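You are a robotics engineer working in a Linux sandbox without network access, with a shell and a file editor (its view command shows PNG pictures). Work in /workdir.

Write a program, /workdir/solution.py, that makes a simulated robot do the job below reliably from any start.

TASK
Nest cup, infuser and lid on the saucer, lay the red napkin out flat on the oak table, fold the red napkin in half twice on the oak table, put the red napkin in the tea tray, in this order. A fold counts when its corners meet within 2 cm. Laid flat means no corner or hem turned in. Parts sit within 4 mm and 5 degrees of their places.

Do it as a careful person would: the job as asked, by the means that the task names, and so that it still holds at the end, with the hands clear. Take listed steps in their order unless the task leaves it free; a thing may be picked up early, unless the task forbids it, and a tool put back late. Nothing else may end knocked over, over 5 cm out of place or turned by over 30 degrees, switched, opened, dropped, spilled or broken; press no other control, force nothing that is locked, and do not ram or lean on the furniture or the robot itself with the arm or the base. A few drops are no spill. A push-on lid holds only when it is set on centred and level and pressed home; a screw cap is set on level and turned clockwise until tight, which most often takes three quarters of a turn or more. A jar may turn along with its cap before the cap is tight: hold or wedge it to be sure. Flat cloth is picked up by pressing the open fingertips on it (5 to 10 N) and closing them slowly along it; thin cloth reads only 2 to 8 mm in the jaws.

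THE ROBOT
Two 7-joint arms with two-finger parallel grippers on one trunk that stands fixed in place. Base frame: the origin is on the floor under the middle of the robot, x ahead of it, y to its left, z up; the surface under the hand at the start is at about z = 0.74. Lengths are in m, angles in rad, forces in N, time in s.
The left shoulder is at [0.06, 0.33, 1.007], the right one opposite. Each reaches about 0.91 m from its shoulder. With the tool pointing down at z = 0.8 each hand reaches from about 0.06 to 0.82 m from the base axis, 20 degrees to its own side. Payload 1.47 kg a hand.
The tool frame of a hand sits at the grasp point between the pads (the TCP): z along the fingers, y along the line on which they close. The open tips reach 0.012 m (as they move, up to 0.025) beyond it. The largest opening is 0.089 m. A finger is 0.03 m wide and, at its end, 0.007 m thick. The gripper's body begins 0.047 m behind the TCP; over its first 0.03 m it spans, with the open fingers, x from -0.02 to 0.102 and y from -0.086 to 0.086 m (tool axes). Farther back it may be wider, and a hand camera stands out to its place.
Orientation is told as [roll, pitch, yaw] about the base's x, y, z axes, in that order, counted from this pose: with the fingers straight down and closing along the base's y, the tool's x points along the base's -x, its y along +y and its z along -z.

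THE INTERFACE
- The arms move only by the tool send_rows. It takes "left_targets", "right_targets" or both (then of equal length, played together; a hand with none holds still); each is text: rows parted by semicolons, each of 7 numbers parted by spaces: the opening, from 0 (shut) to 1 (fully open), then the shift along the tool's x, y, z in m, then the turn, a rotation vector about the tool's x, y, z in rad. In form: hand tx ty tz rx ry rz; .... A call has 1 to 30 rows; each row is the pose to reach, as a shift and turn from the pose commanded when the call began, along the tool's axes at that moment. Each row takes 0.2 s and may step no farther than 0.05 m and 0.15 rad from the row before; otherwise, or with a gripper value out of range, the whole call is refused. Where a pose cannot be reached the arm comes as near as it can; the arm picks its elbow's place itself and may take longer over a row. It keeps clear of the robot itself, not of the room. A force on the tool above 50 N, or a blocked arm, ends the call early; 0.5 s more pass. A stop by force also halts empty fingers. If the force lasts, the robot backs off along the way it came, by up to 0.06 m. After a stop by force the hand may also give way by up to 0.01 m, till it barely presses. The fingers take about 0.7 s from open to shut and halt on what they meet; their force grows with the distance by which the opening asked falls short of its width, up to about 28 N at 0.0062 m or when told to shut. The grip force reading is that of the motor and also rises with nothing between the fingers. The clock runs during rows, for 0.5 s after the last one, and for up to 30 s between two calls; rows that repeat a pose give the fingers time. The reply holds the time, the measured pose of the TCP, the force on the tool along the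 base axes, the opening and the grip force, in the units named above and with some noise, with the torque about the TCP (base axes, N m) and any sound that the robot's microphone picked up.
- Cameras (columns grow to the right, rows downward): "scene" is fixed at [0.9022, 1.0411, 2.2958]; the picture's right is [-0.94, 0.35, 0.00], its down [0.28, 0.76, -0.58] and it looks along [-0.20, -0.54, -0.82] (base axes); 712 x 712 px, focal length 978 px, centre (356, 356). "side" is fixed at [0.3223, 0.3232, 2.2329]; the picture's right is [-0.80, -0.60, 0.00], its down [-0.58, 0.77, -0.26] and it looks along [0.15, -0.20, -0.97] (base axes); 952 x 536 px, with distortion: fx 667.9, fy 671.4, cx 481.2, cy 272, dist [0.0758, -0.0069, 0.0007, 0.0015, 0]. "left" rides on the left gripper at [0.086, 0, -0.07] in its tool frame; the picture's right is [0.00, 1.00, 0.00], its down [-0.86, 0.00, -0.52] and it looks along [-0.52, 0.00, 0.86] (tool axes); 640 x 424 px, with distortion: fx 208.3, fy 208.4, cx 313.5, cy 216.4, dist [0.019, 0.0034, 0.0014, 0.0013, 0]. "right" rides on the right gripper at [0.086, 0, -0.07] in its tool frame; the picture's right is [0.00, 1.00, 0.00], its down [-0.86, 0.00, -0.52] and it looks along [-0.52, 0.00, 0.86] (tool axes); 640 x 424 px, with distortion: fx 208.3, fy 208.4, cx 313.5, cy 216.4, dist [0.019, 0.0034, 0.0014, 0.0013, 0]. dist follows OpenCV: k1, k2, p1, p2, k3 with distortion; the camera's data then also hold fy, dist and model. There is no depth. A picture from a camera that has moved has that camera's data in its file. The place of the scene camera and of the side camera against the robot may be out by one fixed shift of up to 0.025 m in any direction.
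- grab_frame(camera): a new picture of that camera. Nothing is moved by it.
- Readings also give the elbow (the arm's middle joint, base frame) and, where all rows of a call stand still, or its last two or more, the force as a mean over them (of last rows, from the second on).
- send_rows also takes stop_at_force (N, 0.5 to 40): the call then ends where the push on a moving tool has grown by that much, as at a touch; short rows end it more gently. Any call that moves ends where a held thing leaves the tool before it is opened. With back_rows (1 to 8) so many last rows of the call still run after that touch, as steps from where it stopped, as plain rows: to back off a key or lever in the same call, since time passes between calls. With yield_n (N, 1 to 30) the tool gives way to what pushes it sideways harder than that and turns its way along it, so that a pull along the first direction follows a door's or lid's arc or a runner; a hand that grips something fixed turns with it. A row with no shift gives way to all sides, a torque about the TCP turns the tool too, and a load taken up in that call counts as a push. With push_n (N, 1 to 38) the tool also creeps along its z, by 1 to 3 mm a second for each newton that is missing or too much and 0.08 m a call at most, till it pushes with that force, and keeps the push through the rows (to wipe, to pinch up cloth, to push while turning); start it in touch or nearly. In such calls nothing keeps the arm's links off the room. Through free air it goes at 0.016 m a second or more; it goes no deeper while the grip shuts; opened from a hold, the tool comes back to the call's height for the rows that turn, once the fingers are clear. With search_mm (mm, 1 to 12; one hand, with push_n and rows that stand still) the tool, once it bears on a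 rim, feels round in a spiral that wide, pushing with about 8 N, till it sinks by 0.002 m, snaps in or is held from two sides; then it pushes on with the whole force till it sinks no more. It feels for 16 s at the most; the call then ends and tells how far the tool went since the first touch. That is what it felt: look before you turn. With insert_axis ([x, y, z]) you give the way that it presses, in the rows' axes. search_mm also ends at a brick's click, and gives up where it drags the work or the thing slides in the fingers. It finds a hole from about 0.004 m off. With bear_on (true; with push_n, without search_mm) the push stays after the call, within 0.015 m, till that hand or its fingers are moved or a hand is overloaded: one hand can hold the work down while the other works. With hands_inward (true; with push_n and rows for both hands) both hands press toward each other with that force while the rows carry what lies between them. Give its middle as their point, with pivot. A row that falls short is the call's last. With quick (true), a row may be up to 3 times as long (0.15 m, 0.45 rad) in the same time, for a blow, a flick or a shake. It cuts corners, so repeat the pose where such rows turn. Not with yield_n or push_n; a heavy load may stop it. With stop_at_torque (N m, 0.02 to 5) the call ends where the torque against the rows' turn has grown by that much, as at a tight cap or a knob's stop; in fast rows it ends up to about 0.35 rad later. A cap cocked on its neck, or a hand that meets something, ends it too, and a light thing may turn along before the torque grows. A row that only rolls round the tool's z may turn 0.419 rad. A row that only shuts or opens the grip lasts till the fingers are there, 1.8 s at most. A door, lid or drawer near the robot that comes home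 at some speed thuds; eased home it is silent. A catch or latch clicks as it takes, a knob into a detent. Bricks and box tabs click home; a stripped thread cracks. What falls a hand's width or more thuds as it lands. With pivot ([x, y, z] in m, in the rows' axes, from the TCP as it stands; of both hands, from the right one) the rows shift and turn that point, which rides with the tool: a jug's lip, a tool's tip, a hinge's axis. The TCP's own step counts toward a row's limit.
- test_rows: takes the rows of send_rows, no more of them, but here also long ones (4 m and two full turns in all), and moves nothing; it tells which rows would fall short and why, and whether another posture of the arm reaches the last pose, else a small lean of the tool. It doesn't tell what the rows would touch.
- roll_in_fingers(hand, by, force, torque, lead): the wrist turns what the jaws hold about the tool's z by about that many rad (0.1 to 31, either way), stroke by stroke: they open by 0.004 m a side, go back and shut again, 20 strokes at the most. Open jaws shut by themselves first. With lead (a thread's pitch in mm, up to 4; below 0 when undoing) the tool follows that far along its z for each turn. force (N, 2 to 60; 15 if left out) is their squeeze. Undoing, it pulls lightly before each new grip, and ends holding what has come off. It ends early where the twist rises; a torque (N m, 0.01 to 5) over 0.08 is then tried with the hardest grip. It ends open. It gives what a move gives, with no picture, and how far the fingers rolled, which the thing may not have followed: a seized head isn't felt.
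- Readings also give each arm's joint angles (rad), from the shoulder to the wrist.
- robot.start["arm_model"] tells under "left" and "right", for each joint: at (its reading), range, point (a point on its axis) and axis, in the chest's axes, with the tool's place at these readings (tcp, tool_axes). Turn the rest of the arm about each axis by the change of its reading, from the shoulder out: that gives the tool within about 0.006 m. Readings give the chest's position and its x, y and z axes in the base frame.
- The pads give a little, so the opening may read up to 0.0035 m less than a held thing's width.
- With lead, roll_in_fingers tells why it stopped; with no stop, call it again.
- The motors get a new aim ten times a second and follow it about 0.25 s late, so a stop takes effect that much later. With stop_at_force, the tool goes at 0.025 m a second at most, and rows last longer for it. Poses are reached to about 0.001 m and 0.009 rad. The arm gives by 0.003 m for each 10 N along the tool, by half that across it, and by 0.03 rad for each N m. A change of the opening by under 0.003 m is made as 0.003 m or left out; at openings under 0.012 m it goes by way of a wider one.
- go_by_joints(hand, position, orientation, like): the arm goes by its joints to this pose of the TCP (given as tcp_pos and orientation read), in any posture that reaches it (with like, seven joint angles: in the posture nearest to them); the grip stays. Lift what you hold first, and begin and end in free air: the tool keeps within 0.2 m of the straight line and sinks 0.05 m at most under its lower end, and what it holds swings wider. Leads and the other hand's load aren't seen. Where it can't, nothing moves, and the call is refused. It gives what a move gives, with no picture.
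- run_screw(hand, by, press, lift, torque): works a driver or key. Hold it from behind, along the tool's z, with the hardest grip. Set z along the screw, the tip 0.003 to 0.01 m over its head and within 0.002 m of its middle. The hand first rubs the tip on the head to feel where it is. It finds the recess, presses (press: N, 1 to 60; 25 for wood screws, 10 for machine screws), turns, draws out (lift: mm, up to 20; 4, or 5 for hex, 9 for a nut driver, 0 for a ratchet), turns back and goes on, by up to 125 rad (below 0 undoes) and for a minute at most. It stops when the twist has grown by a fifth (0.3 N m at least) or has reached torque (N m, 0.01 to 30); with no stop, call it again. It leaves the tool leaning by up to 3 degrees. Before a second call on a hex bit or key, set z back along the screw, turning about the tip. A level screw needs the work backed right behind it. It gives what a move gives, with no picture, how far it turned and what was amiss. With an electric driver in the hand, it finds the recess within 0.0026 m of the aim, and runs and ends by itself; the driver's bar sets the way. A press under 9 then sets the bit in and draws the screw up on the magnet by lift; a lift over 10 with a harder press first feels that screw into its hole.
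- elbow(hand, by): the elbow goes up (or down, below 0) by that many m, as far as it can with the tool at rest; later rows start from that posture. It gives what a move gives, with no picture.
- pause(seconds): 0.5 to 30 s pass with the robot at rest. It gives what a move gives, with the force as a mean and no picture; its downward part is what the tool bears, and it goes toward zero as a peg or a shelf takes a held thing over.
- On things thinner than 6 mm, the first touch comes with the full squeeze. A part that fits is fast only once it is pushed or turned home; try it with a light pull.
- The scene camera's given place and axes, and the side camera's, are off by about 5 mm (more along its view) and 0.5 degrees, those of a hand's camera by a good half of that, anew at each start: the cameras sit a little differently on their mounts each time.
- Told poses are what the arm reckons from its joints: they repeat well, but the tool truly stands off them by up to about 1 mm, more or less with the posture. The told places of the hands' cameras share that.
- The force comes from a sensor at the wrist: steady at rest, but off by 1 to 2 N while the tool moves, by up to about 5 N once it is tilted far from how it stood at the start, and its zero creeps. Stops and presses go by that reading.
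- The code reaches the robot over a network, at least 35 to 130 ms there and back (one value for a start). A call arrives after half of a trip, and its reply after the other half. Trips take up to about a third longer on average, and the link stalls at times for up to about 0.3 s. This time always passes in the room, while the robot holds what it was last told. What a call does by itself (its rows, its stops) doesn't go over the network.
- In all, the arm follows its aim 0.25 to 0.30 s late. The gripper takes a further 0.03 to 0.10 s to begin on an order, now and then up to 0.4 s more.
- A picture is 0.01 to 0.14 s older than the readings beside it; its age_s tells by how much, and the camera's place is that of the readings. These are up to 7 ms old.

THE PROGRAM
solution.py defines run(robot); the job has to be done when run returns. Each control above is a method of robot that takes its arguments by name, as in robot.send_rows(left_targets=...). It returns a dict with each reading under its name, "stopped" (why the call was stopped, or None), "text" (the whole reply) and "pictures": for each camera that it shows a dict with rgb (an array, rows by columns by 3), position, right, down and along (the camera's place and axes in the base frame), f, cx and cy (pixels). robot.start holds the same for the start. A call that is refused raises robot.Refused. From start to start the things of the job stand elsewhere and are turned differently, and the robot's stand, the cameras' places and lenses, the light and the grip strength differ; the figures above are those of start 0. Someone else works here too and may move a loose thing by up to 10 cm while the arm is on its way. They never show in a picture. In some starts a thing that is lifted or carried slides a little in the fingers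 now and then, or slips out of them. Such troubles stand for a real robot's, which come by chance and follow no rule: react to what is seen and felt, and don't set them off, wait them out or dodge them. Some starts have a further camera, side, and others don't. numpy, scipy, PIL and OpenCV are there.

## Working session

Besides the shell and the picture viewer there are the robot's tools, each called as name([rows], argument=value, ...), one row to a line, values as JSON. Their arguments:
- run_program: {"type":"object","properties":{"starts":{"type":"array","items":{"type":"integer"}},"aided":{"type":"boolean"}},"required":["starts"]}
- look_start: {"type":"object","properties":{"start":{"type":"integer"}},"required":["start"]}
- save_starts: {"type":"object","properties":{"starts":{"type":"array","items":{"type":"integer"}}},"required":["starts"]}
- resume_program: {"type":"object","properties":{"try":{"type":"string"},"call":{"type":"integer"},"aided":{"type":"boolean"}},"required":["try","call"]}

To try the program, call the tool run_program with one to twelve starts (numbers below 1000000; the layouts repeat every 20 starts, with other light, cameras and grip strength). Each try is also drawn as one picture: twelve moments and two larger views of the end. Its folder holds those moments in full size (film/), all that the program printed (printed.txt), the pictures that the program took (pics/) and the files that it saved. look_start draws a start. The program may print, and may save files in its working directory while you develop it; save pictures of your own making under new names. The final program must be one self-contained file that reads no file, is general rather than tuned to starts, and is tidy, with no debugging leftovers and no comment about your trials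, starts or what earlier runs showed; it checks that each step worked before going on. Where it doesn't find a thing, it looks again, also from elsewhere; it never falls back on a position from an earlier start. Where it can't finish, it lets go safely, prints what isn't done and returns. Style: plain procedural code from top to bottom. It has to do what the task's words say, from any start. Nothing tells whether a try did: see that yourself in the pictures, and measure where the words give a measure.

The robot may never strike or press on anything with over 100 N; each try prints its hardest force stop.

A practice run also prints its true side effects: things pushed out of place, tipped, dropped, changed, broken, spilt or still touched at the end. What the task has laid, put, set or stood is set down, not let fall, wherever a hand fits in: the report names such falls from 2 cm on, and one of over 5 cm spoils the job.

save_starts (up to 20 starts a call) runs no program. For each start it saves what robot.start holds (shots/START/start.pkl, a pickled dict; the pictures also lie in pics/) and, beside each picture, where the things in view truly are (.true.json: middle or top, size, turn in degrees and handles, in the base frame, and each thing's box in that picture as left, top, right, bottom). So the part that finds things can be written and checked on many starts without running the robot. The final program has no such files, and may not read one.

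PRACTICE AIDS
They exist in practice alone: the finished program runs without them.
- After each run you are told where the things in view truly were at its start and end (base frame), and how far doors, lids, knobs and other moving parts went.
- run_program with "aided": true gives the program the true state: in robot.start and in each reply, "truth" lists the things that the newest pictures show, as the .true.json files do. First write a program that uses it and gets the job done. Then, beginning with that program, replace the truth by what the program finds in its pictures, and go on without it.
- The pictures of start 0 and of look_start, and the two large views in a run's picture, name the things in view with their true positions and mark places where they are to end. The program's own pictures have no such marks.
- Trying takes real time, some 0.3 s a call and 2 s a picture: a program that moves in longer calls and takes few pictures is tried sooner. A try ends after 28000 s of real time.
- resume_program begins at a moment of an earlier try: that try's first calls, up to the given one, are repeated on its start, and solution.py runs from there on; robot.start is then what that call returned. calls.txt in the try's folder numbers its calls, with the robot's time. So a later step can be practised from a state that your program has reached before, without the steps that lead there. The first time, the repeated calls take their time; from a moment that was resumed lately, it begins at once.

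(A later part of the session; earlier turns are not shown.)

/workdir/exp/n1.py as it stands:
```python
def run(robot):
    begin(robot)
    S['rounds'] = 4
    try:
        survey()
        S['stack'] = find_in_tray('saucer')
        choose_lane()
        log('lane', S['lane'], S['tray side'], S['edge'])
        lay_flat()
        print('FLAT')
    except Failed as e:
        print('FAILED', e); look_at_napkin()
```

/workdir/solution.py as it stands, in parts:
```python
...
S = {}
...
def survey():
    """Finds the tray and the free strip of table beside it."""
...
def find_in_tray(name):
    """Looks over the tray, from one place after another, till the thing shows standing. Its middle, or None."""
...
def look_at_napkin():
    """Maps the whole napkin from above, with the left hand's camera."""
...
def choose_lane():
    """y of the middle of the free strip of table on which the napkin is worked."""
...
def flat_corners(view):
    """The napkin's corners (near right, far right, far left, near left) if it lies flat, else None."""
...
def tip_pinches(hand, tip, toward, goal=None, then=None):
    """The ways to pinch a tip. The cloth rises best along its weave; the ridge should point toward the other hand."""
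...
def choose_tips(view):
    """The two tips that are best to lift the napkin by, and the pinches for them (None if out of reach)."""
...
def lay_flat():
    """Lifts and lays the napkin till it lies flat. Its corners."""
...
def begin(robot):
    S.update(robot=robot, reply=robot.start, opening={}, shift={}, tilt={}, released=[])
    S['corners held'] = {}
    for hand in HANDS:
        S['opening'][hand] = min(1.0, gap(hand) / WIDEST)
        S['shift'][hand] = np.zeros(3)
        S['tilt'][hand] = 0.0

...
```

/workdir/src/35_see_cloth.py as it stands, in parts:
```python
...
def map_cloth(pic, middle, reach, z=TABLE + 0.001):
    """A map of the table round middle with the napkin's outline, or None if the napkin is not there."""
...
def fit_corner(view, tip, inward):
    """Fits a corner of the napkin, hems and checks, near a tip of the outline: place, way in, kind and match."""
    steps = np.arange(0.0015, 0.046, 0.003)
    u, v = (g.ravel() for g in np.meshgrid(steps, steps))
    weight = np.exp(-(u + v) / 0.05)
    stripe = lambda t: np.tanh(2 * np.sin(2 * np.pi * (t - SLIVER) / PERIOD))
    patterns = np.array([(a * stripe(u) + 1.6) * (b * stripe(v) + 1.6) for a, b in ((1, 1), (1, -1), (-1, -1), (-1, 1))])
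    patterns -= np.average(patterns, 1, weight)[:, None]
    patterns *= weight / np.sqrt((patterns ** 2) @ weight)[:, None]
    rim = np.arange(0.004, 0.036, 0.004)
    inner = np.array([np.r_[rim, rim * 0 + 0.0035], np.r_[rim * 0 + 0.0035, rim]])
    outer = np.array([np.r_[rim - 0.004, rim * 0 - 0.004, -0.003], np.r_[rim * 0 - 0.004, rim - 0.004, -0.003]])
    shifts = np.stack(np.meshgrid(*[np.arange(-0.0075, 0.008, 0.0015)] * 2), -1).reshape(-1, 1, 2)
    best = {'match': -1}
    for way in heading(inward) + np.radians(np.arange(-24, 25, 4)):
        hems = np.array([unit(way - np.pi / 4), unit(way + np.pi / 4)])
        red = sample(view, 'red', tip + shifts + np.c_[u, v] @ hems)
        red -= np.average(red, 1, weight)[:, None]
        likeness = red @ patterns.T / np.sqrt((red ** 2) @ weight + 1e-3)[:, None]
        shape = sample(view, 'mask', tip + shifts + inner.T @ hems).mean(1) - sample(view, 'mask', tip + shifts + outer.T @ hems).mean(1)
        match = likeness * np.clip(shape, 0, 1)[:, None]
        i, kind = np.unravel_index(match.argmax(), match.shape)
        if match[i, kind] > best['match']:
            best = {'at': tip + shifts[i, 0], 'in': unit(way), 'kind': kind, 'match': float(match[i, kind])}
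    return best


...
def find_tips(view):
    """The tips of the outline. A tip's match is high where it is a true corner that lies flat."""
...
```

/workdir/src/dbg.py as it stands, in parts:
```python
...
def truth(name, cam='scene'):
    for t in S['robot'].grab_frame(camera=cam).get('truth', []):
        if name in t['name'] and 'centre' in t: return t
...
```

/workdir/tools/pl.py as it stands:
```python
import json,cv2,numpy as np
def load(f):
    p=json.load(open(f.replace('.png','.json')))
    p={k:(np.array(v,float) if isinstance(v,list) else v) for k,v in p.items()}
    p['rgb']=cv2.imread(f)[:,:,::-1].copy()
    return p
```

```bash
cd /workdir && cat src/25_survey.py src/30_see_tea.py src/50_survey.py src/55_tea.py; cat tools/b.sh tools/lg.sh tools/vs.py tools/cl.py
```

```text
# ---------------------------------------------------------------- seeing the table and the tray

def find_tray(pic):
    """The tray, a dark rectangle on the light table: its middle, its long direction and how well it shows."""
    res, corner = 0.005, np.array([0.10, -0.85])
    top = topview(pic, corner, (190, 250), res, TRAY_FLOOR + 0.01)[..., 0].astype(np.float32)
    seen = cv2.erode(np.uint8(top > 0), np.ones((7, 7)))
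    light = cv2.GaussianBlur(np.log(top + 10), (0, 0), 1.2)
    rise = [cv2.Sobel(light, cv2.CV_32F, *order) / 8 * seen for order in ((0, 1), (1, 0))]
    i, j = np.mgrid[-56:57, -56:57] * res
    best = (0.0, None, 0.0)
    for angle in np.radians(np.arange(0, 180, 1.5)):
        score = 0
        for way, (length, width) in ((unit(angle), TRAY_SIZE), (unit(angle + np.pi / 2), TRAY_SIZE[::-1])):
            u, v = i * way[0] + j * way[1], j * way[0] - i * way[1]
            k = np.sign(u) * np.exp(-0.5 * ((np.abs(u) - length / 2) / 0.004) ** 2) * (np.abs(v) < width / 2 - 0.015)
            slope = np.tanh((rise[0] * way[0] + rise[1] * way[1]) / 0.12)
            score = score + cv2.filter2D(np.float32(slope), -1, np.float32(k / np.abs(k).sum() / 2))
        if score.max() > best[0]:
            best = (score.max(), corner + res * np.array(np.unravel_index(score.argmax(), score.shape)), angle)
    return best[1], best[2], best[0]


def find_left_edge(pic):
    """y of the table's left edge: the first change of colour that runs all along the table. None if there is none."""
    res, corner = 0.002, np.array([0.42, 0.24])
    top = cv2.GaussianBlur(topview(pic, corner, (180, 230), res, TABLE).astype(np.float32), (0, 0), 1)
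    change = np.abs(top[:, 4:] - top[:, :-4]).sum(-1) / (top[:, :-4].sum(-1) + 30)
    line = np.percentile(change, 40, axis=0)
    if line.max() < 0.10:
        return None
    first = np.argmax(line > 0.10)
    return corner[1] + res * (first + line[first:first + 4].argmax() + 2)

# ---------------------------------------------------------------- seeing the tea things

# For each round thing: its circles as (radius, height over its foot).
CIRCLES = {
    'saucer': [(0.055, 0.012), (0.023, 0.012)],
    'cup': [(0.0282, 0.075), (0.024, 0.075)],
    'infuser': [(0.0282, 0.063), (0.0218, 0.063)],
    'lid': [(0.0287, 0.011), (0.008, 0.031)],
}


def edge_field(top, res):
    """Direction of the edges in a top view, as a doubled angle of length up to 1."""
    smooth = cv2.GaussianBlur(top.astype(np.float32), (0, 0), 0.8)
    g = cv2.Sobel(smooth, cv2.CV_32F, 0, 1) / 8 + 1j * cv2.Sobel(smooth, cv2.CV_32F, 1, 0) / 8
    floor = 0.02 * (smooth.sum(-1) / 3 + 30) * (res / 0.001) ** 0.5
    return (g * g).sum(-1) / ((np.abs(g) ** 2).sum(-1) + 3 * floor ** 2)


def spread(image, radius, res, width, turns=0):
    """Mean of an image over a ring round each pixel, weighted by the ring's direction if turns is 2."""
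    n = int((radius + 2 * width) / res) + 1
    i, j = np.mgrid[-n:n + 1, -n:n + 1] * res
    w = np.exp(-0.5 * ((np.hypot(i, j) - radius) / width) ** 2)
    k = w * np.exp(1j * turns * np.arctan2(j, i)) / w.sum()
    out = cv2.filter2D(np.float32(image.real), -1, np.float32(k.real))
    return out + cv2.filter2D(np.float32(image.imag), -1, np.float32(k.imag)) if turns else out


def find_round(pic, name, around, reach, foot, res):
    """Middle (x, y) of a tea thing that stands at the height foot, and how well it shows (0 to 1)."""
    n = int(2 * (reach + 0.07) / res) + 1
    corner = np.asarray(around[:2]) - (n - 1) / 2 * res
    score = np.zeros((n, n), np.float32)
    for (radius, height), share in zip(CIRCLES[name], (0.7, 0.3) if name in ('saucer', 'lid') else (0.5, 0.5)):
        top = topview(pic, corner, (n, n), res, foot + height)
        score += share * spread(edge_field(top, res), radius, res, max(0.0007, 0.6 * res), 2)
    top = topview(pic, corner, (n, n), res, foot + CIRCLES[name][0][1]).astype(np.float32) + 4
    green = (top[..., 1] - top[..., 0]) / (top[..., 1] + top[..., 0])
    blue = top[..., 2] / top.max(-1)
    light = top.sum(-1) / 3
    ring = lambda image, radius: spread(image, radius, res, 0.002)
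    if name == 'saucer':
        fits = (ring(blue, 0.042) > 0.6) & (ring(light, 0.042) > 1.25 * ring(light, 0.064))
    elif name == 'infuser':
        fits = (ring(blue, 0.022) > 0.66) & (ring(green, 0.022) < 0.025)
    else:
        hollow = ring(light, 0.018) < 0.8 * ring(light, 0.0265)
        fits = (ring(green, 0.022) > 0.02) & (hollow if name == 'cup' else ~hollow)
    i, j = np.mgrid[:n, :n] - (n - 1) / 2
    best = np.where(fits & (np.hypot(i, j) * res <= reach), score, 0)
    i, j = np.unravel_index(best.argmax(), best.shape)
    if best[i, j] <= 0:
        return np.asarray(around[:2], float), 0.0
    near = np.maximum(score[i - 2:i + 3, j - 2:j + 3] - 0.8 * score[i, j], 0)
    shift = (np.mgrid[-2:3, -2:3] * near).sum((1, 2)) / near.sum()
    return corner + (np.array([i, j]) + shift) * res, float(score[i, j])


FINGERTIP = np.array([0.0142, 0.0482, 0.0115])


def camera_shift(pic, p, R):
    """How far a hand's camera sits off its told place (tool axes), from the open fingertips over the bare table."""
    tips = [p + R @ (FINGERTIP * [1, side, 1]) for side in (-1, 1)]
    grey = pic['rgb'][..., 0].astype(np.float32)
    seen = []
    for u, v in project(pic, tips)[0].round().astype(int):
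        patch = cv2.resize(grey[v - 25:v + 26, u - 35:u + 36], None, fx=5, fy=5, interpolation=cv2.INTER_CUBIC)
        dark = patch < (np.percentile(patch, 5) + np.median(patch[:25])) / 2
        _, label = cv2.connectedComponents(np.uint8(dark))
        if not label[-1].any():
            return None
        dark = label == np.bincount(label[-1][label[-1] > 0]).argmax()
        row = np.argmax(dark.sum(1) > 25)
        if row < 10 or row > 200 or not 45 < dark[row + 15].sum() < 115:
            return None
        seen.append([u - 35 + (np.nonzero(dark[row + 15])[0].mean() + 0.5) / 5 - 0.5, v - 25 + row / 5 - 0.5])
    miss = lambda t: (project(dict(pic, position=pic['position'] + R @ t), tips)[0] - seen).ravel()
    fit = least_squares(miss, np.zeros(3), x_scale=0.001)
    return fit.x if np.abs(fit.fun).max() < 1.5 and np.linalg.norm(fit.x) < 0.015 else None
# ---------------------------------------------------------------- looking round

PARK = {'left': np.array([0.42, 0.46, 1.10]), 'right': np.array([0.45, -0.36, 1.10])}
TRAY_VIEWS = [(0.58, -0.25, 1.10), (0.60, -0.08, 1.06), (0.60, -0.42, 1.06), (0.45, -0.25, 1.06)]


def go(hand, p, R):
    """Goes to a pose through free air, by the joints if it is far or turned much."""
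    turn = Rotation.from_matrix(axes(hand).T @ R).magnitude()
    if (turn > 0.8 or np.linalg.norm(p - pos(hand)) > 0.25) and min(p[2], pos(hand)[2]) > 0.9 and jump(hand, p, R):
        return True
    return move(hand, p, R=R)


def park(hand):
    if pos(hand)[2] < 0.95:
        move(hand, at(pos(hand), 0.96))
    jump(hand, PARK[hand], tool()) or move(hand, PARK[hand], R=tool())


def calibrate(hand, poses):
    """Measures where the hand's camera truly sits, from its own fingertips in front of the light table."""
    brightest = 0
    for p, R in poses:
        go(hand, p, R)
        pic = look(hand)
        brightest = np.maximum(brightest, pic['rgb'])
        shift = camera_shift(dict(pic, rgb=brightest), pos(hand), axes(hand))
        log('shift', hand, shift)  # dbg
        if shift is not None:
            S['shift'][hand] = shift
            return


def survey():
    """Finds the tray and the free strip of table beside it."""
    grip(HANDS, 1.0)
    if pos('right')[1] < -0.4:
        move('right', PARK['right'])
    park('left')
    calibrate('right', [(np.array([x, y, 0.98]), tool(np.pi / 2)) for x, y in ((0.58, 0.02), (0.62, 0.04), (0.55, 0.0))])
    for view in TRAY_VIEWS:
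        go('right', np.array(view), tool())
        middle, angle, score = find_tray(look('right'))
        if score > 0.5:
            break
    else:
        raise Failed('the tea tray is not found')
    S['tray'], S['tray way'] = middle, unit(angle)
    for x, y in ((0.60, 0.36), (0.62, 0.48), (0.58, 0.28)):
        go('left', np.array([x, y, 1.08]), tool())
        S['edge'] = find_left_edge(look('left'))
        if S['edge']:
            break
    else:
        raise Failed("the table's edge is not found")
    calibrate('left', [(np.array([x, S['edge'] - dy, 0.91]), tool()) for x, dy in ((0.52, 0.2), (0.6, 0.19), (0.55, 0.23))])
    park('left')
    log('tray', middle, np.degrees(angle), score, 'edge', S['edge'])  # dbg

# ---------------------------------------------------------------- nesting the tea things

HEIGHT = {'saucer': 0.012, 'cup': 0.075, 'infuser': 0.063, 'lid': 0.031}
NESTED_FOOT = {'saucer': TRAY_FLOOR, 'cup': 0.7497, 'infuser': 0.7726, 'lid': 0.8287}
# For each thing: the width that is gripped, the opening to come with, and the fingertips' height over its foot.
GRASP = {'cup': (0.057, 0.9, 0.050), 'infuser': (0.057, 0.9, 0.054), 'lid': (0.017, 0.5, 0.021)}


def find_in_tray(name):
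    """Looks over the tray, from one place after another, till the thing shows standing. Its middle, or None."""
    for view in TRAY_VIEWS:
        go('right', np.array(view), tool())
        pic = look('right')
        S['places'] = {other: find_round(pic, other, S['tray'], 0.36, TRAY_FLOOR, 0.002) for other in HEIGHT}
        log('find', name, S['places'][name])  # dbg
        if S['places'][name][1] > 0.45:
            return S['places'][name][0]


def find_near(pic, name, xy, foot, reach):
    """A thing's middle from close by, or None."""
    xy, score = find_round(pic, name, xy, reach, foot, 0.0015)
    if score > 0.3:
        xy, score = find_round(pic, name, xy, 0.005, foot, 0.0006)
    log('   near', name, xy, '%.2f' % score)  # dbg
    return xy if score > 0.3 else None


def free_yaw(name, xy):
    """The hand's turn that leaves the open fingers the most room."""
    others = [p for other, (p, score) in S['places'].items()
              if other not in (name, 'saucer') and score > 0.45 and np.linalg.norm(p - xy) > 0.04]

    def merit(yaw):
        fingers = [xy + side * 0.045 * unit(yaw + np.pi / 2) for side in (-1, 1)]
        room = min([np.linalg.norm(f - p) for f in fingers for p in others] + [0.08])
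        return room - 0.005 * abs(yaw - np.pi)

    return max(np.pi + np.linspace(-1.4, 1.4, 15), key=merit)


def pick(name, xy, foot):
    """Grips a tea thing from above and lifts it a little. True if it is in the hand."""
    width, opening, tips = GRASP[name]
    yaw = free_yaw(name, xy)
    R, z = tool(yaw), foot + tips + tip_reach(width / WIDEST)
    hover = max(foot + HEIGHT[name], TRAY_FLOOR + HEIGHT['cup']) + 0.05
    go('right', at(xy, max(hover, 0.93)), R)
    move('right', at(xy + 0.02 * unit(yaw), hover), opening=opening)
    for _ in range(4):
        seen = find_near(look('right'), name, xy, foot, 0.13)
        if seen is None:
            return False
        moved, xy = np.linalg.norm(seen - xy), seen
        if moved < 0.012:
            break
        move('right', at(xy + 0.02 * unit(yaw), hover))
    move('right', at(xy, hover), at(xy, foot + HEIGHT[name] + 0.04))
    clear = move('right', at(xy, z), step=0.005, stop_at_force=4)
    seen = find_near(look('right'), name, xy, foot, 0.03) if clear else None
    if seen is None or np.linalg.norm(seen - xy) > 0.008:
        move('right', at(xy, hover))
        return False
    if np.linalg.norm(seen - xy) > 0.001:
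        move('right', at(seen, z))
    touch = width / WIDEST
    grip(['right'], touch + 0.1, touch + 0.04, touch - 0.02, 0.0)
    log('gripped', name, gap('right'))  # dbg
    if abs(gap('right') - width) < 0.007 and move('right', pos('right') + 0.02 * UP, step=0.01):
        return True
    grip(['right'], opening)
    move('right', at(pos('right'), hover))
    return False


def find_held(pic, name, foot):
    """Where the held thing's foot is, counted from the TCP, or None."""
    xy = find_near(pic, name, pos('right'), foot, 0.015)
    if xy is None:
        return None
    ray = (xy - pic['position'][:2]) / (foot + CIRCLES[name][0][1] - pic['position'][2])
    tries = [(*find_round(pic, name, xy + ray * dz, 0.002, foot + dz, 0.0006), dz) for dz in np.arange(-0.012, 0.0041, 0.001)]
    xy, score, dz = max(tries, key=lambda t: t[1])
    log('   held', name, (xy - pos('right')[:2]) * 1000, 'dz %.0f' % (dz * 1000), '%.2f' % score)  # dbg
    return at(xy, foot + dz) - pos('right')


def set_on(name, base, correction):
    """Sets the held thing on its base and lets go. False if it left the hand before."""
    width, opening, tips = GRASP[name]
    held = -(tips + tip_reach(width / WIDEST)) * UP
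    rim = NESTED_FOOT[base] + HEIGHT[base]
    back = -axes('right')[:2, 0] * 0.055
    carry = max(rim, TRAY_FLOOR + HEIGHT['cup']) + 0.015 - held[2]
    for _ in range(4):
        move('right', at(pos('right'), carry), at(S['stack'] + back, carry), at(S['stack'] + back, rim + 0.03 - held[2]), step=0.025)
        if gap('right') < width - 0.007:
            return False
        pic = look('right')
        seen = find_near(pic, base, S['stack'], NESTED_FOOT[base], 0.13)
        if seen is None:
            move('right', at(S['stack'] + back, carry + 0.08))
            seen = find_near(look('right'), base, S['stack'], NESTED_FOOT[base], 0.13)
        if seen is None:
            continue
        moved, S['stack'] = np.linalg.norm(seen - S['stack']), seen
        if moved > 0.012:
            continue
        seen = find_held(pic, name, (pos('right') + held)[2])
        held = held if seen is None else seen
        aim = S['stack'] + correction
        move('right', at(aim, rim + 0.03) - held, at(aim, rim + 0.006) - held, step=0.015)
        move('right', at(aim, NESTED_FOOT[name] - 0.012) - held, step=0.004, stop_at_force=4)
        high = (pos('right') + held)[2] - NESTED_FOOT[name]
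        log('down', name, 'high %.4f' % high, S['reply']['right_wrist_force'], gap('right'))  # dbg
        if gap('right') < width - 0.007:
            return False
        if high < 0.006:
            touch = width / WIDEST
            grip(['right'], touch - 0.02, touch + 0.04, touch + 0.1, opening)
            move('right', pos('right') + 0.05 * UP, step=0.015)
            return True
    raise Failed('the %s does not go on the %s' % (name, base))


def nest(name, base):
    """Puts one tea thing on another, and looks from above whether it sits centred."""
    xy, foot, correction = find_in_tray(name), TRAY_FLOOR, np.zeros(2)
    for _ in range(7):
        if xy is None:
            raise Failed('the %s is not found standing' % name)
        if pick(name, xy, foot):
            set_on(name, base, correction)
        move('right', at(pos('right'), 0.93), at(S['stack'] - axes('right')[:2, 0] * 0.06, 0.93), opening=1.0)
        xy, foot = find_near(look('right'), name, S['stack'], NESTED_FOOT[name], 0.012), NESTED_FOOT[name]
        true_log(name, 'right')  # dbg
        if xy is None:
            xy, foot = find_in_tray(name), TRAY_FLOOR
        elif np.linalg.norm(xy - S['stack']) > 0.0022:
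            correction = correction + 0.7 * (S['stack'] - xy)
        else:
            return
    raise Failed('the %s does not sit centred on the %s' % (name, base))


def nest_tea():
    S['stack'] = find_in_tray('saucer')
    if S['stack'] is None:
        raise Failed('the saucer is not found')
    nest('cup', 'saucer')
    nest('infuser', 'cup')
    nest('lid', 'infuser')
    park('right')

#!/bin/bash
# build: all of src plus the given experiment files
cd /workdir; tools/mk.sh src/[0-9]*.py src/dbg.py "$@"
#!/bin/bash
# lg.sh RUN [exclude-regex] : compact logs
cd /workdir; for d in $(ls -d runs/$1_start* | sort -t t -k3 -n); do echo "== ${d##*_}"; grep -vE "TRUE|shift|tray|find |${2:-zzzz}" $d/log.txt | sed -E 's/stopped in row [0-9]+ //; s/np.float64//g; s/array//g; s/ +/ /g; s/[()]//g' | cut -c1-${3:-130}; done
# sheet of the napkin views of a run: vs.py RUN size cols [first [starts...]]
import sys,glob,cv2,numpy as np
run,size,cols=sys.argv[1],int(sys.argv[2]),int(sys.argv[3]); first=int(sys.argv[4]) if len(sys.argv)>4 else 0
ds=sorted(glob.glob('/workdir/runs/%s_start*'%run),key=lambda d:int(d.split('start')[-1]))
if len(sys.argv)>5: ds=[d for d in ds if d.split('start')[-1] in sys.argv[5:]]
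rows=[]
for d in ds:
    fs=sorted(glob.glob(d+'/v*.jpg'))[first:]
    if len(ds)>1: fs=fs[:cols]
    ims=[cv2.resize(cv2.imread(f),(size,size),interpolation=cv2.INTER_AREA) for f in fs]
    if not ims: continue
    cv2.putText(ims[0],d.split('/')[-1],(2,12),0,0.45,(255,255,255),1)
    while len(ims)%cols: ims.append(ims[0]*0)
    rows+=[np.hstack(ims[i:i+cols]) for i in range(0,len(ims),cols)]
cv2.imwrite('/workdir/view/m.png',np.vstack(rows))
import sys,time,glob,json; sys.path.insert(0,'/workdir/tools')
from pl import load
for f in ('00_head','10_move','20_cam','35_see_cloth'): exec(open('/workdir/src/%s.py'%f).read())
np.set_printoptions(precision=4,suppress=True,linewidth=200)
def draw(v,tips,true=(),half=0.2,text=''):
    im=np.uint8(np.clip(v['top']-8,0,255)); n=im.shape[0]
    im=im[::-1,::-1].copy()
    P=lambda p:(int(round(n-1-(p[1]-v['corner'][1])/RES)),int(round(n-1-(p[0]-v['corner'][0])/RES)))
    for p in v['outline'][::3]: im[P(p)[1],P(p)[0]]=(0,0,255)
    for p in true: cv2.circle(im,P(p),6,(0,255,255),1)
    for t in tips:
        c=(0,255,0) if t['match']>0.5 else (0,0,0)
        cv2.line(im,P(t['at']),P(t['at']+0.02*t['in']),c,2)
        q=P(t['at']-0.016*t['in']); cv2.putText(im,'%d:%d'%(t['match']*100,t['kind']),(q[0]-14,q[1]+4),0,0.42,(0,90,0) if t['match']>0.5 else (0,0,0),1)
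    c=P((v['outline'].min(0)+v['outline'].max(0))/2); h=int(half/RES); im=np.pad(im,((h,h),(h,h),(0,0)))[c[1]:c[1]+2*h,c[0]:c[0]+2*h].copy()
    cv2.putText(im,text,(3,14),0,0.45,(255,255,255),1)
    return im
def sheet(ims,cols,scale=1.0):
    while len(ims)%cols: ims.append(ims[0]*0)
    im=np.vstack([np.hstack(ims[i:i+cols]) for i in range(0,len(ims),cols)])
    cv2.imwrite('/workdir/view/m.png',cv2.resize(im,None,fx=scale,fy=scale,interpolation=cv2.INTER_AREA)[:,:,::-1])
if __name__=='__main__':
    ims=[]
    for n in range(12):
        T=json.load(open(f'/workdir/runs/035_start{n}/truth.json')); t=[t for t in T if 'napkin' in t['name']][0]
        S['edge']=[x for x in T if x['name']=='oak table'][0]['top'][1]+0.625
        p=load(sorted(glob.glob(f'/workdir/runs/035_start{n}/pics/0*_left.png'))[1])
        t0=time.time(); v=map_cloth(p,[0.58,0.3],0.34); t1=time.time(); tips=find_tips(v)
        ims.append(draw(v,tips,t['own_corners'],0.16,'%d %.3f %s %.1f %.1f'%(n,v['area'],v['whole'],t1-t0,time.time()-t1)))
    sheet(ims,4)
```

```bash
cd /workdir && sed -i "s/'kind': kind, 'match'/'kind': int(kind), 'match'/" src/35_see_cloth.py && python3 - <<'E'
import re
s=open('src/dbg.py').read()
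if 'def guarded' not in s:
    s+='''
import traceback
def guarded(f, *a):
    try:
        return f(*a)
    except Failed as e:
        print('FAILED', e); log('FAILED', e)
    except Exception as e:
        print('CRASH', repr(e)[:100]); log(traceback.format_exc())
'''
open('src/dbg.py','w').write(s)
open('exp/n1.py','w').write('''def job(robot):
    begin(robot)
    S['rounds'] = 5
    survey()
    S['stack'] = find_in_tray('saucer')
    choose_lane()
    log('lane', S['lane'], S['tray side'], S['edge'])
    try:
        lay_flat()
        print('FLAT')
    except Failed as e:
        print('FAILED', e); look_at_napkin()
def run(robot):
    guarded(job, robot)
''')
E
tools/b.sh exp/n1.py; cat > /tmp/dry.py <<'E'
import sys,glob,json; sys.path.insert(0,'/workdir/tools')
from pl import load
src=open('/workdir/solution.py').read(); exec(src)
def log(*a): print(*a)
for n in (0,2,4,7):
    T=json.load(open(f'/workdir/runs/035_start{n}/truth.json')); t=[t for t in T if 'napkin' in t['name']][0]
    S['edge']=[x for x in T if x['name']=='oak table'][0]['top'][1]+0.625
    S['lane']=0.2;S['stack']=np.array([0.5,-0.4])
    p=load(sorted(glob.glob(f'/workdir/runs/035_start{n}/pics/0*_left.png'))[1])
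    v=map_cloth(p,[0.58,0.3],0.34); v['tips']=find_tips(v); t0=time.time()
    print(flat_corners(v)); l,r,g=choose_tips(v); print(l and l['at'],r['at'],g and [(x['yaw'],x['tilt']) for x in g.values()],time.time()-t0)
    print(min(tip_pinches('left', r, r['in']), key=lambda way: way['cost']))
E
python3 /tmp/dry.py | cut -c1-200 | grep -v "^  "
```

```text
built
None
[0.5955 0.5245] [0.6873 0.283 ] None 0.018755674362182617
{'cost': np.float64(0.24218153433778314), 'pose': (array([0.7   , 0.3079, 0.7654]), array([[ 0.881 ,  0.4731,  0.    ],
None
[0.5461 0.2731] [0.7157 0.118 ] [(np.float64(1.8092222841026544), 0), (np.float64(4.6919548858730895), -0.65)] 0.050991058349609375
{'cost': np.float64(0.10286379104128175), 'pose': (array([0.686 , 0.1326, 0.7654]), array([[-0.0204, -0.9998,  0.    ],
None
[0.5673 0.5263] [0.6669 0.2675] None 0.03863120079040527
{'cost': np.float64(0.08639856838501388), 'pose': (array([0.6486, 0.2951, 0.7654]), array([[ 0.5227,  0.8525,  0.    ],
None
[0.475  0.4509] [0.64   0.3781] None 0.04382157325744629
{'cost': np.float64(0.24325613801463214), 'pose': (array([0.6123, 0.3738, 0.7654]), array([[ 0.8954, -0.4453,  0.    ],
```

run_program(starts=[0,2,4,7,10,16], aided=true)

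```text
start 0: the program ran to its end; ended at 233 s after 129 calls; force stops 0; side effects: none; picture: runs/047_start0/film.png
truly, at the start (base frame, m): green cup middle [0.584, -0.339, 0.783], turned -108.0 degrees; steel infuser middle [0.48, -0.305, 0.777], turned -108.0 degrees; green lid middle [0.563, -0.227, 0.761], turned -108.0 degrees; red napkin middle [0.708, 0.429, 0.758], its own corners [[0.748, 0.464, 0.741], [0.803, 0.397, 0.744], [0.682, 0.284, 0.741], [0.596, 0.501, 0.741]], 32% lying open; oak table top [0.674, -0.085, 0.74], turned 90.0 degrees; tea tray top [0.538, -0.303, 0.746], turned 72.0 degrees; tea tray middle [0.538, -0.303, 0.751], turned 72.0 degrees; saucer middle [0.49, -0.453, 0.752], turned -108.0 degrees
truly, at the end (base frame, m): green cup middle [0.584, -0.339, 0.783], turned -108.0 degrees; steel infuser middle [0.48, -0.305, 0.777], turned -108.0 degrees; green lid middle [0.563, -0.227, 0.761], turned -108.0 degrees; red napkin middle [0.553, 0.237, 0.746], its own corners [[0.346, 0.336, 0.752], [0.661, 0.347, 0.741], [0.615, 0.067, 0.752], [0.656, 0.328, 0.741]], 42% lying open; oak table top [0.674, -0.085, 0.74], turned 90.0 degrees; tea tray top [0.538, -0.303, 0.746], turned 72.0 degrees; saucer middle [0.49, -0.453, 0.752], turned -108.0 degrees; tea tray middle [0.538, -0.303, 0.751], turned 72.0 degrees
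FAILED the napkin does not lie flat

start 2: the program ran to its end; ended at 279 s after 140 calls; force stops 0; side effects: none; picture: runs/047_start2/film.png
truly, at the start (base frame, m): green cup middle [0.485, -0.415, 0.783], turned -157.0 degrees; steel infuser middle [0.441, -0.314, 0.777], turned -157.0 degrees; green lid middle [0.555, -0.325, 0.761], turned -157.0 degrees; red napkin middle [0.663, 0.242, 0.758], its own corners [[0.692, 0.284, 0.741], [0.76, 0.246, 0.742], [0.719, 0.116, 0.741], [0.548, 0.272, 0.745]], 32% lying open; oak table top [0.624, -0.235, 0.74], turned 90.0 degrees; tea tray top [0.481, -0.357, 0.746], turned 23.0 degrees; tea tray middle [0.481, -0.357, 0.751], turned 23.0 degrees; saucer middle [0.336, -0.42, 0.752], turned -157.0 degrees
truly, at the end (base frame, m): green cup middle [0.485, -0.415, 0.783], turned -157.0 degrees; steel infuser middle [0.441, -0.314, 0.777], turned -157.0 degrees; green lid middle [0.555, -0.325, 0.761], turned -157.0 degrees; red napkin middle [0.444, 0.094, 0.741], its own corners [[0.607, -0.077, 0.749], [0.274, -0.068, 0.741], [0.281, 0.267, 0.741], [0.598, 0.24, 0.741]], 100% lying open; oak table top [0.624, -0.235, 0.74], turned 90.0 degrees; tea tray top [0.481, -0.357, 0.746], turned 23.0 degrees; tea tray middle [0.481, -0.357, 0.751], turned 23.0 degrees; saucer middle [0.336, -0.42, 0.752], turned -157.0 degrees
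FAILED the napkin does not lie flat

start 4: the program ran to its end; ended at 239 s after 127 calls; force stops 0; side effects: none; picture: runs/047_start4/film.png
truly, at the start (base frame, m): green cup middle [0.538, -0.135, 0.783], turned 17.0 degrees; steel infuser middle [0.571, -0.24, 0.777], turned 17.0 degrees; green lid middle [0.459, -0.218, 0.761], turned 17.0 degrees; red napkin middle [0.672, 0.414, 0.755], its own corners [[0.716, 0.432, 0.742], [0.757, 0.375, 0.741], [0.666, 0.261, 0.741], [0.569, 0.518, 0.741]], 36% lying open; oak table top [0.674, -0.085, 0.74], turned 90.0 degrees; tea tray top [0.535, -0.194, 0.746], turned -163.0 degrees; tea tray middle [0.535, -0.194, 0.751], turned -163.0 degrees; saucer middle [0.686, -0.146, 0.752], turned 17.0 degrees
truly, at the end (base frame, m): green cup middle [0.538, -0.135, 0.783], turned 17.0 degrees; steel infuser middle [0.571, -0.24, 0.777], turned 17.0 degrees; green lid middle [0.459, -0.218, 0.761], turned 17.0 degrees; red napkin middle [0.474, 0.267, 0.742], its own corners [[0.648, 0.413, 0.741], [0.617, 0.084, 0.741], [0.312, 0.125, 0.741], [0.356, 0.418, 0.741]], 91% lying open; oak table top [0.674, -0.085, 0.74], turned 90.0 degrees; tea tray top [0.535, -0.194, 0.746], turned -163.0 degrees; tea tray middle [0.535, -0.194, 0.751], turned -163.0 degrees
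FAILED the napkin does not lie flat

start 7: the program ran to its end; ended at 205 s after 119 calls; force stops 0; side effects: none; picture: runs/047_start7/film.png
truly, at the start (base frame, m): green cup middle [0.436, -0.163, 0.783], turned 116.0 degrees; steel infuser middle [0.535, -0.115, 0.777], turned 116.0 degrees; green lid middle [0.529, -0.229, 0.761], turned 116.0 degrees; red napkin middle [0.588, 0.434, 0.76], its own corners [[0.614, 0.461, 0.741], [0.67, 0.45, 0.776], [0.641, 0.376, 0.747], [0.487, 0.445, 0.741]], 24% lying open; oak table top [0.624, -0.085, 0.74], turned 90.0 degrees; tea tray top [0.494, -0.157, 0.746], turned -64.0 degrees; saucer middle [0.425, -0.014, 0.752], turned 116.0 degrees
truly, at the end (base frame, m): green cup middle [0.436, -0.163, 0.783], turned 116.0 degrees; steel infuser middle [0.535, -0.115, 0.777], turned 116.0 degrees; green lid middle [0.529, -0.229, 0.761], turned 116.0 degrees; red napkin middle [0.44, 0.324, 0.741], its own corners [[0.273, 0.491, 0.741], [0.608, 0.489, 0.741], [0.606, 0.156, 0.747], [0.286, 0.176, 0.741]], 99% lying open; oak table top [0.624, -0.085, 0.74], turned 90.0 degrees; tea tray top [0.494, -0.157, 0.746], turned -64.0 degrees; tea tray middle [0.494, -0.157, 0.751], turned -64.0 degrees
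FAILED the napkin does not lie flat

start 10: the program ran to its end; ended at 143 s after 90 calls; force stops 0; side effects: none; picture: runs/047_start10/film.png
truly, at the start (base frame, m): green cup middle [0.55, -0.225, 0.783], turned 9.0 degrees; steel infuser middle [0.567, -0.333, 0.777], turned 9.0 degrees; green lid middle [0.46, -0.295, 0.761], turned 9.0 degrees; red napkin middle [0.658, 0.286, 0.76], its own corners [[0.709, 0.285, 0.741], [0.733, 0.219, 0.741], [0.632, 0.209, 0.741], [0.619, 0.426, 0.741]], 28% lying open; oak table top [0.674, -0.185, 0.74], turned 90.0 degrees; tea tray top [0.539, -0.282, 0.746], turned -171.0 degrees; tea tray middle [0.539, -0.282, 0.751], turned -171.0 degrees; saucer middle [0.695, -0.257, 0.752], turned 9.0 degrees
truly, at the end (base frame, m): green cup middle [0.55, -0.225, 0.783], turned 9.0 degrees; steel infuser middle [0.567, -0.333, 0.777], turned 9.0 degrees; green lid middle [0.46, -0.295, 0.761], turned 9.0 degrees; red napkin middle [0.496, 0.112, 0.748], its own corners [[0.623, 0.075, 0.744], [0.326, 0.006, 0.741], [0.403, 0.252, 0.741], [0.663, 0.241, 0.741]], 63% lying open; oak table top [0.674, -0.185, 0.74], turned 90.0 degrees; tea tray top [0.539, -0.282, 0.746], turned -171.0 degrees; tea tray middle [0.539, -0.282, 0.751], turned -171.0 degrees; saucer middle [0.695, -0.257, 0.752], turned 9.0 degrees
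FAILED the napkin does not lie flat

start 16: the program ran to its end; ended at 228 s after 127 calls; force stops 0; side effects: none; picture: runs/047_start16/film.png
truly, at the start (base frame, m): green cup middle [0.439, -0.069, 0.783], turned 75.0 degrees; steel infuser middle [0.545, -0.098, 0.777], turned 75.0 degrees; green lid middle [0.466, -0.18, 0.761], turned 75.0 degrees; red napkin middle [0.625, 0.385, 0.756], its own corners [[0.659, 0.438, 0.74], [0.722, 0.393, 0.747], [0.698, 0.253, 0.741], [0.494, 0.433, 0.741]], 34% lying open; oak table top [0.624, -0.085, 0.74], turned 90.0 degrees; tea tray top [0.487, -0.103, 0.746], turned -105.0 degrees; tea tray middle [0.487, -0.103, 0.751], turned -105.0 degrees; saucer middle [0.529, 0.049, 0.752], turned 75.0 degrees
truly, at the end (base frame, m): green cup middle [0.439, -0.069, 0.783], turned 75.0 degrees; steel infuser middle [0.545, -0.098, 0.777], turned 75.0 degrees; green lid middle [0.466, -0.18, 0.761], turned 75.0 degrees; red napkin middle [0.442, 0.351, 0.741], its own corners [[0.607, 0.516, 0.752], [0.605, 0.187, 0.742], [0.274, 0.185, 0.742], [0.273, 0.516, 0.742]], 100% lying open; oak table top [0.624, -0.085, 0.74], turned 90.0 degrees; tea tray top [0.487, -0.103, 0.746], turned -105.0 degrees; tea tray middle [0.487, -0.103, 0.751], turned -105.0 degrees
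FAILED the napkin does not lie flat
```

```bash
cd /workdir && tools/lg.sh 047 "lane" 120; python3 tools/vs.py 047 250 6
```

```text
== start0
 29.3 29 drag [0.5915, 0.5219], 0.91, 0 [0.6816, 0.2858], 0.52, 0
 34.1 33 close look left 1 [-1. -0.8457] 0.52 0.69
 42.9 52 pinched {'left': 0.0016}
 56.7 86 flat? [0.3168 0.1265 0.058 0.3823] area 0.0632 out -0.0191 0.1615 [0.85, 0.96, 0.76, 0.83]
 56.7 86 pair [0.656 , 0.1641], 0.96, 1 [0.3596, 0.0524], 0.85, 0
 61.3 90 close look left 1 [-1. 0.7183] 0.96 0.96
 64.9 93 close look right 1 [-1.1655 1.1655] 0.85 0.86
 78.3 130 pinched {'left': 0.0021, 'right': 0.0021}
 78.3 130 lay way 1 half 0.144 0.150 True [-2.8, 0, 1.3, 0.014, -2.8, 0, 1.3, 0.014]
 84.3 151 taut 0.301 0.0021 0.0021
 105.2 195 pair [0.3365, 0.3649], 0.94, 2 [0.3519, 0.035 ], 0.92, 3
 108.8 198 close look left 1 [0.9731 1.9731] 0.94 0.98
 113.6 203 close look right 1 [-0.8137 2. ] 0.92 0.98
 122.2 222 pinched {'left': 0.0021, 'right': 0.0023}
 122.2 222 lay way -1 half 0.150 0.150 True [-1.5, 0, -0.0, 0.014, -1.5, 0, -0.1, 0.014]
 145.0 280 flat? [0.3008 0.3407 0.3047 0.3123] area 0.0984 out -0.0212 0.0116 [0.68, 0.76, 0.73, 0.92]
 145.0 280 pair [0.2877, 0.3616], 0.92, 2 [0.587 , 0.0169], 0.76, 0
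 149.9 283 close look left 1 [-1.7746 1.5 ] 0.92 0.97
 154.7 288 close look right 1 [-1.6863 6.3137] 0.76 0.70
 162.3 304 pinched {'left': 0.0021, 'right': 0.0021}
 162.3 304 lay way -1 half 0.165 0.165 False [1.7, 0, -0.1, 0.014, 3.0, 0, -0.7, 0.035]
 188.7 372 pair [0.5755, 0.2175], 0.95, 1 [0.351 , 0.0059], 0.58, 1
 192.2 375 close look left 1 [-1.5908 1.4092] 0.95 0.98
 197.1 380 close look right 1 [0.0294 2. ] 0.58 0.62
 205.5 411 pinched {'left': 0.0023, 'right': 0.0039}
 205.5 411 lay way 1 half 0.131 0.165 False [-2.2, 0, 0.7, 0.014, -2.6, 0, 0.8, 0.035]
 211.0 434 stop: right hand: the force on the tool changed by as muc {'left': [0.4798, 0.3413, 1.1144], 'right': [0.4798
 211.0 434 taut 0.263 0.0023 0.0032
== start2
 27.4 28 pair [0.545 , 0.2705], 0.96, 3 [0.7146, 0.1166], 0.94, 0
 32.9 32 close look left 1 [2. 1.8209] 0.96 0.98
 37.0 35 close look right 1 [3.3015 1.5 ] 0.94 0.96
 54.0 85 pinched {'left': 0.0024, 'right': 0.0021}
 54.0 85 lay way -1 half 0.109 0.134 False [1.8, 0, -0.2, 0.014, -1.6, -0.65, -1.6, 0.048]
 62.0 115 taut 0.267 0.0024 0.0021
 82.3 167 pair [0.6135, 0.2836], 0.97, 2 [ 0.6447, -0.0402], 0.97, 1
 87.2 171 close look left 1 [4.5 1.9878] 0.97 0.98
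 92.4 176 close look right 1 [ 5.7868 -0.5 ] 0.97 0.98
 104.7 204 pinched {'left': 0.0021, 'right': 0.0024}
 104.7 204 lay way 1 half 0.150 0.150 True [1.7, 0, -0.1, 0.014, -1.5, 0, -0.1, 0.014]
 129.2 262 flat? [0.334 0.4492 0.0264 0.3168] area 0.1046 out -0.0024 0.1899 [0.96, 0.97, 0.68, 0.68]
 129.2 262 pair [ 0.344, -0.053], 0.96, 0 [ 0.678 , -0.0578], 0.97, 1
 132.8 265 close look left 1 [ 2. -0.0858] 0.96 0.97
 136.1 268 close look right 1 [2.9289 1.5 ] 0.97 0.98
 150.4 299 pinched {'left': 0.0021, 'right': 0.0021}
 150.4 299 lay way -1 half 0.150 0.150 True [3.1, 0, -1.5, 0.014, 3.1, 0, -1.6, 0.014]
 178.2 364 flat? [0.3321 0.3086 0.3344 0.3318] area 0.1106 out -0.0047 0.0210 [0.96, 0.95, 0.68, 0.95]
 178.2 364 pair [0.2715, 0.2683], 0.95, 0 [ 0.2671, -0.0635], 0.96, 1
 183.3 369 close look left 1 [3. 2.5563] 0.95 0.98
 187.2 372 close look right 1 [ 4. -0.5858] 0.96 0.98
 200.2 404 pinched {'left': 0.0021, 'right': 0.0024}
 200.2 404 lay way -1 half 0.150 0.150 True [1.6, 0, 0.0, 0.014, -1.6, 0, 0.1, 0.014]
 226.7 467 flat? [0.3303 0.3353 0.3126 0.33 ] area 0.1102 out -0.0055 0.0208 [0.95, 0.94, 0.69, 0.89]
 226.7 467 pair [0.2675, 0.2646], 0.89, 0 [ 0.273 , -0.0653], 0.95, 1
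 231.6 471 close look left 1 [2.5 0.2696] 0.89 0.93
 235.2 475 close look right 1 [1.5 0.8284] 0.95 0.97
 252.5 515 pinched {'left': 0.0021, 'right': 0.0021}
 252.5 515 lay way -1 half 0.150 0.150 True [1.6, 0, -0.1, 0.014, -1.5, 0, -0.0, 0.014]
== start4
 26.4 27 drag [0.5648, 0.5192], 0.81, 3 [0.6661, 0.2647], 0.95, 0
 30.8 30 close look left 1 [-2.9802 -3. ] 0.95 0.89
 42.7 56 pinched {'left': 0.002}
 55.0 86 pair [0.441 , 0.4162], 0.94, 3 [0.3684, 0.1093], 0.53, 0
 58.5 89 close look left 1 [ 1.1371 -2. ] 0.94 0.98
 62.6 94 close look right 1 [-0.0711 -3. ] 0.53 0.44
 75.9 129 pinched {'left': 0.002, 'right': 0.002}
 75.9 129 lay way -1 half 0.137 0.140 False [-1.9, 0, 0.3, 0.014, -2.5, 0, 0.2, 0.035]
 80.2 145 taut 0.280 0.002 0.002
 100.0 191 pair [0.6189, 0.4307], 0.95, 2 [0.6305, 0.0971], 0.96, 1
 103.8 194 close look left 1 [-0.3701 -2.1299] 0.95 0.96
 108.7 199 close look right 1 [ 0. -2.6569] 0.96 0.97
 121.0 227 pinched {'left': 0.002, 'right': 0.002}
 121.0 227 lay way 1 half 0.150 0.150 True [-1.5, 0, -0.1, 0.014, -1.6, 0, -0.0, 0.014]
 138.4 284 stop: out of reach {'left': [0.6503, 0.4022, 0.7659], 'right': [0.6427, 0.1 , 0.7661]}
 146.0 293 flat? [0.3295 0.3204 0.3195 0.3303] area 0.1046 out -0.0176 0.0067 [0.9, 0.92, 0.85, 0.84]
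 146.0 293 pair [0.3596, 0.4188], 0.84, 2 [0.6685, 0.091 ], 0.92, 1
 149.5 296 close look left 1 [ 0.5 -4.7721] 0.84 0.91
 152.9 299 close look right 1 [-1. -0.8995] 0.92 0.96
 163.8 326 pinched {'left': 0.002, 'right': 0.002}
 163.8 326 lay way 1 half 0.150 0.150 True [-1.6, 0, 0.0, 0.014, -1.5, -0.2, -0.1, 0.014]
 187.7 392 pair [0.613 , 0.4137], 0.6, 2 [0.4015, 0.2467], 0.94, 0
 191.1 396 close look left 0 [0. 0.] 0.60 0.60
 194.6 400 close look right 1 [-0.5 -3.5] 0.94 0.95
 212.3 449 pinched {'left': 0.0112, 'right': 0.002}
 212.3 449 lay way -1 half 0.117 0.165 False [2.6, 0, 0.9, 0.035, -2.3, 0, 0.8, 0.014]
 218.5 468 stop: left hand: the force on the tool changed by as much {'left': [0.4802, 0.3721, 1.1153], 'right': [0.4784
 218.5 468 taut 0.236 0.0112 0.002
== start7
 24.1 26 drag [0.4695, 0.4512], 0.9, 0 [0.6205, 0.3403], 0.65, 3
 28.1 28 close look left 1 [-2.7401 -1. ] 0.65 0.69
 40.5 62 pinched {'left': 0.0}
 48.3 77 drag [0.4693, 0.4516], 0.87, 0 [0.6222, 0.3325], 0.63, 3
 51.6 81 close look left 1 [-2.9376 -1.9376] 0.63 0.71
 59.5 104 pinched {'left': 0.0016}
 72.3 141 pair [0.653 , 0.2642], 0.97, 1 [0.3802, 0.2011], 0.62, 3
 76.7 145 close look left 1 [-0.9878 -0.9878] 0.97 0.98
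 81.7 151 close look right 1 [-1.6569 2. ] 0.62 0.56
 99.8 194 pinched {'left': 0.002, 'right': 0.0}
 114.8 224 flat? [0.2739 0.2724 0.0297 0.1978] area 0.0534 out -0.0049 0.1430 [0.7, 0.69, 0.67, 0.68]
 114.8 224 pair [0.6512, 0.2553], 0.69, 1 [0.3819, 0.2053], 0.7, 3
 118.2 227 close look left 1 [-0.9376 0.0624] 0.69 0.73
 122.0 230 close look right 1 [-3.5269 1. ] 0.70 0.66
 134.3 263 pinched {'left': 0.002, 'right': 0.002}
 134.3 263 lay way 1 half 0.118 0.165 False [-3.0, 0, 1.5, 0.035, 3.0, -0.35, 1.4, 0.035]
 141.9 287 stop: right hand: the force on the tool changed by as mu {'left': [0.4798, 0.4599, 1.1151], 'right': [0.4815,
 141.9 287 taut 0.261 0.002 0.002
 164.4 336 pair [0.3425, 0.4952], 0.95, 2 [0.3277, 0.1666], 0.89, 3
 167.8 339 close look left 1 [-1.0416 -1.5416] 0.95 0.96
 172.6 343 close look right 1 [-2. -1.6863] 0.89 0.94
 180.4 362 pinched {'left': 0.002, 'right': 0.002}
 180.4 362 lay way -1 half 0.150 0.150 True [-1.6, 0, 0.1, 0.014, -1.6, 0, 0.0, 0.014]
== start10
 28.1 27 drag [0.6175, 0.4242], 0.8, 3 [0.7302, 0.22 ], 0.4, 1
 32.5 30 close look left 1 [1.3762 0.3762] 0.40 0.48
 40.2 52 pinched {'left': 0.002}
 56.0 93 pair [0.5735, 0.2308], 0.96, 3 [ 0.525 , -0.0032], 0.79, 2
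 59.9 96 close look left 1 [ 1. -3.7548] 0.96 0.98
 64.3 101 close look right 1 [ 0.234 -2.766] 0.79 0.80
 76.2 146 pinched {'left': 0.0024, 'right': 0.0029}
 76.2 146 lay way 1 half 0.100 0.165 False [-1.7, 0, 0.1, 0.014, -2.0, 0, 0.2, 0.035]
 81.1 162 stop: left hand: the force on the tool changed by as much {'left': [0.4794, 0.2341, 1.1156], 'right': [0.4802,
 81.1 162 taut 0.196 0.0024 0.0029
 100.8 209 pair [0.658 , 0.2394], 0.62, 3 [0.3687, 0.251 ], 0.87, 0
 104.1 212 close look left 1 [3.8579 1.1421] 0.62 0.90
 104.1 213 jump refused right [0.3467 0.2217 0.9354] 3.1080688090866766 it found no way there; nothing moved
 108.0 215 stop: out of reach {'right': [0.3555, 0.1738, 0.9488]}
 108.8 216 stop: out of reach {'right': [0.3556, 0.1737, 0.9475]}
 114.4 223 pair [0.658 , 0.2388], 0.63, 3 [0.3688, 0.2516], 0.84, 0
 119.2 227 close look left 1 [3.299 2. ] 0.63 0.91
 119.2 227 jump refused right [0.3466 0.2225 0.9354] 3.100415664997621 it found no way there; nothing moved
 123.0 230 stop: out of reach {'right': [0.3578, 0.1725, 0.9485]}
 123.7 231 stop: out of reach {'right': [0.3575, 0.1722, 0.9477]}
 129.1 237 pair [0.6585, 0.2388], 0.64, 3 [0.3691, 0.2514], 0.84, 0
 132.4 240 close look left 1 [2.5 2.701] 0.64 0.92
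 132.4 241 jump refused right [0.347 0.2222 0.9354] 3.1051354350006592 it found no way there; nothing moved
 136.3 244 stop: out of reach {'right': [0.3579, 0.1729, 0.9479]}
 137.1 245 stop: out of reach {'right': [0.3579, 0.1724, 0.9478]}
== start16
 26.4 25 drag [0.494 , 0.4352], 0.96, 3 [0.6942, 0.2554], 0.56, 0
 31.7 29 close look left 1 [ 0.8457 -1. ] 0.56 0.79
 43.9 59 pinched {'left': 0.0021}
 59.4 97 drag [0.4498, 0.4437], 0.97, 3 [0.6706, 0.2608], 0.96, 1
 63.6 101 close look left 1 [ 3.8848 -0.1152] 0.96 0.96
 71.3 121 pinched {'left': 0.0021}
 90.7 166 pair [0.4482, 0.4392], 0.96, 3 [0.291 , 0.2292], 0.8, 0
 94.6 169 close look left 1 [ 0.0193 -4. ] 0.96 0.97
 99.0 173 close look right 1 [-0.5 -3.5] 0.80 0.83
 107.9 195 pinched {'left': 0.0021, 'right': 0.0021}
 107.9 195 lay way -1 half 0.126 0.150 True [-2.4, 0, 0.8, 0.014, -2.0, 0, 0.4, 0.014]
 116.2 221 stop: right hand: the force on the tool changed by as mu {'left': [0.48 , 0.4958, 1.116 ], 'right': [0.4773, 
 116.2 221 taut 0.287 0.0021 0.0021
 137.5 271 flat? [0.3291 0.3294 0.3318 0.3249] area 0.1091 out -0.0050 0.0038 [0.95, 0.89, 0.96, 0.94]
 137.5 271 pair [0.2705, 0.5137], 0.94, 3 [0.2841, 0.1891], 0.95, 0
 141.2 274 close look left 1 [-0.1447 -5. ] 0.94 0.97
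 145.7 278 close look right 1 [-0.5 -5.0147] 0.95 0.97
 158.5 307 pinched {'left': 0.0021, 'right': 0.0016}
 158.5 307 lay way -1 half 0.148 0.150 True [-1.6, 0, -0.0, 0.014, -1.6, 0, -0.0, 0.014]
 164.6 323 stop: right hand: the force on the tool changed by as muc {'left': [0.4804, 0.497 , 1.1154], 'right': [0.4761
 164.6 323 taut 0.289 0.0021 0.0016
 185.9 371 flat? [0.3246 0.33 0.3321 0.3245] area 0.1092 out -0.0038 0.0052 [0.85, 0.9, 0.96, 0.95]
 185.9 371 pair [0.274, 0.513], 0.95, 3 [0.2842, 0.1887], 0.85, 0
 189.7 375 close look left 1 [-1. -4.6152] 0.95 0.98
 194.8 379 close look right 1 [ 1. -5.1863] 0.85 0.86
 202.9 399 pinched {'left': 0.0021, 'right': 0.0021}
 202.9 399 lay way -1 half 0.149 0.150 True [-1.6, 0, -0.0, 0.014, -1.5, 0, -0.0, 0.014]
```

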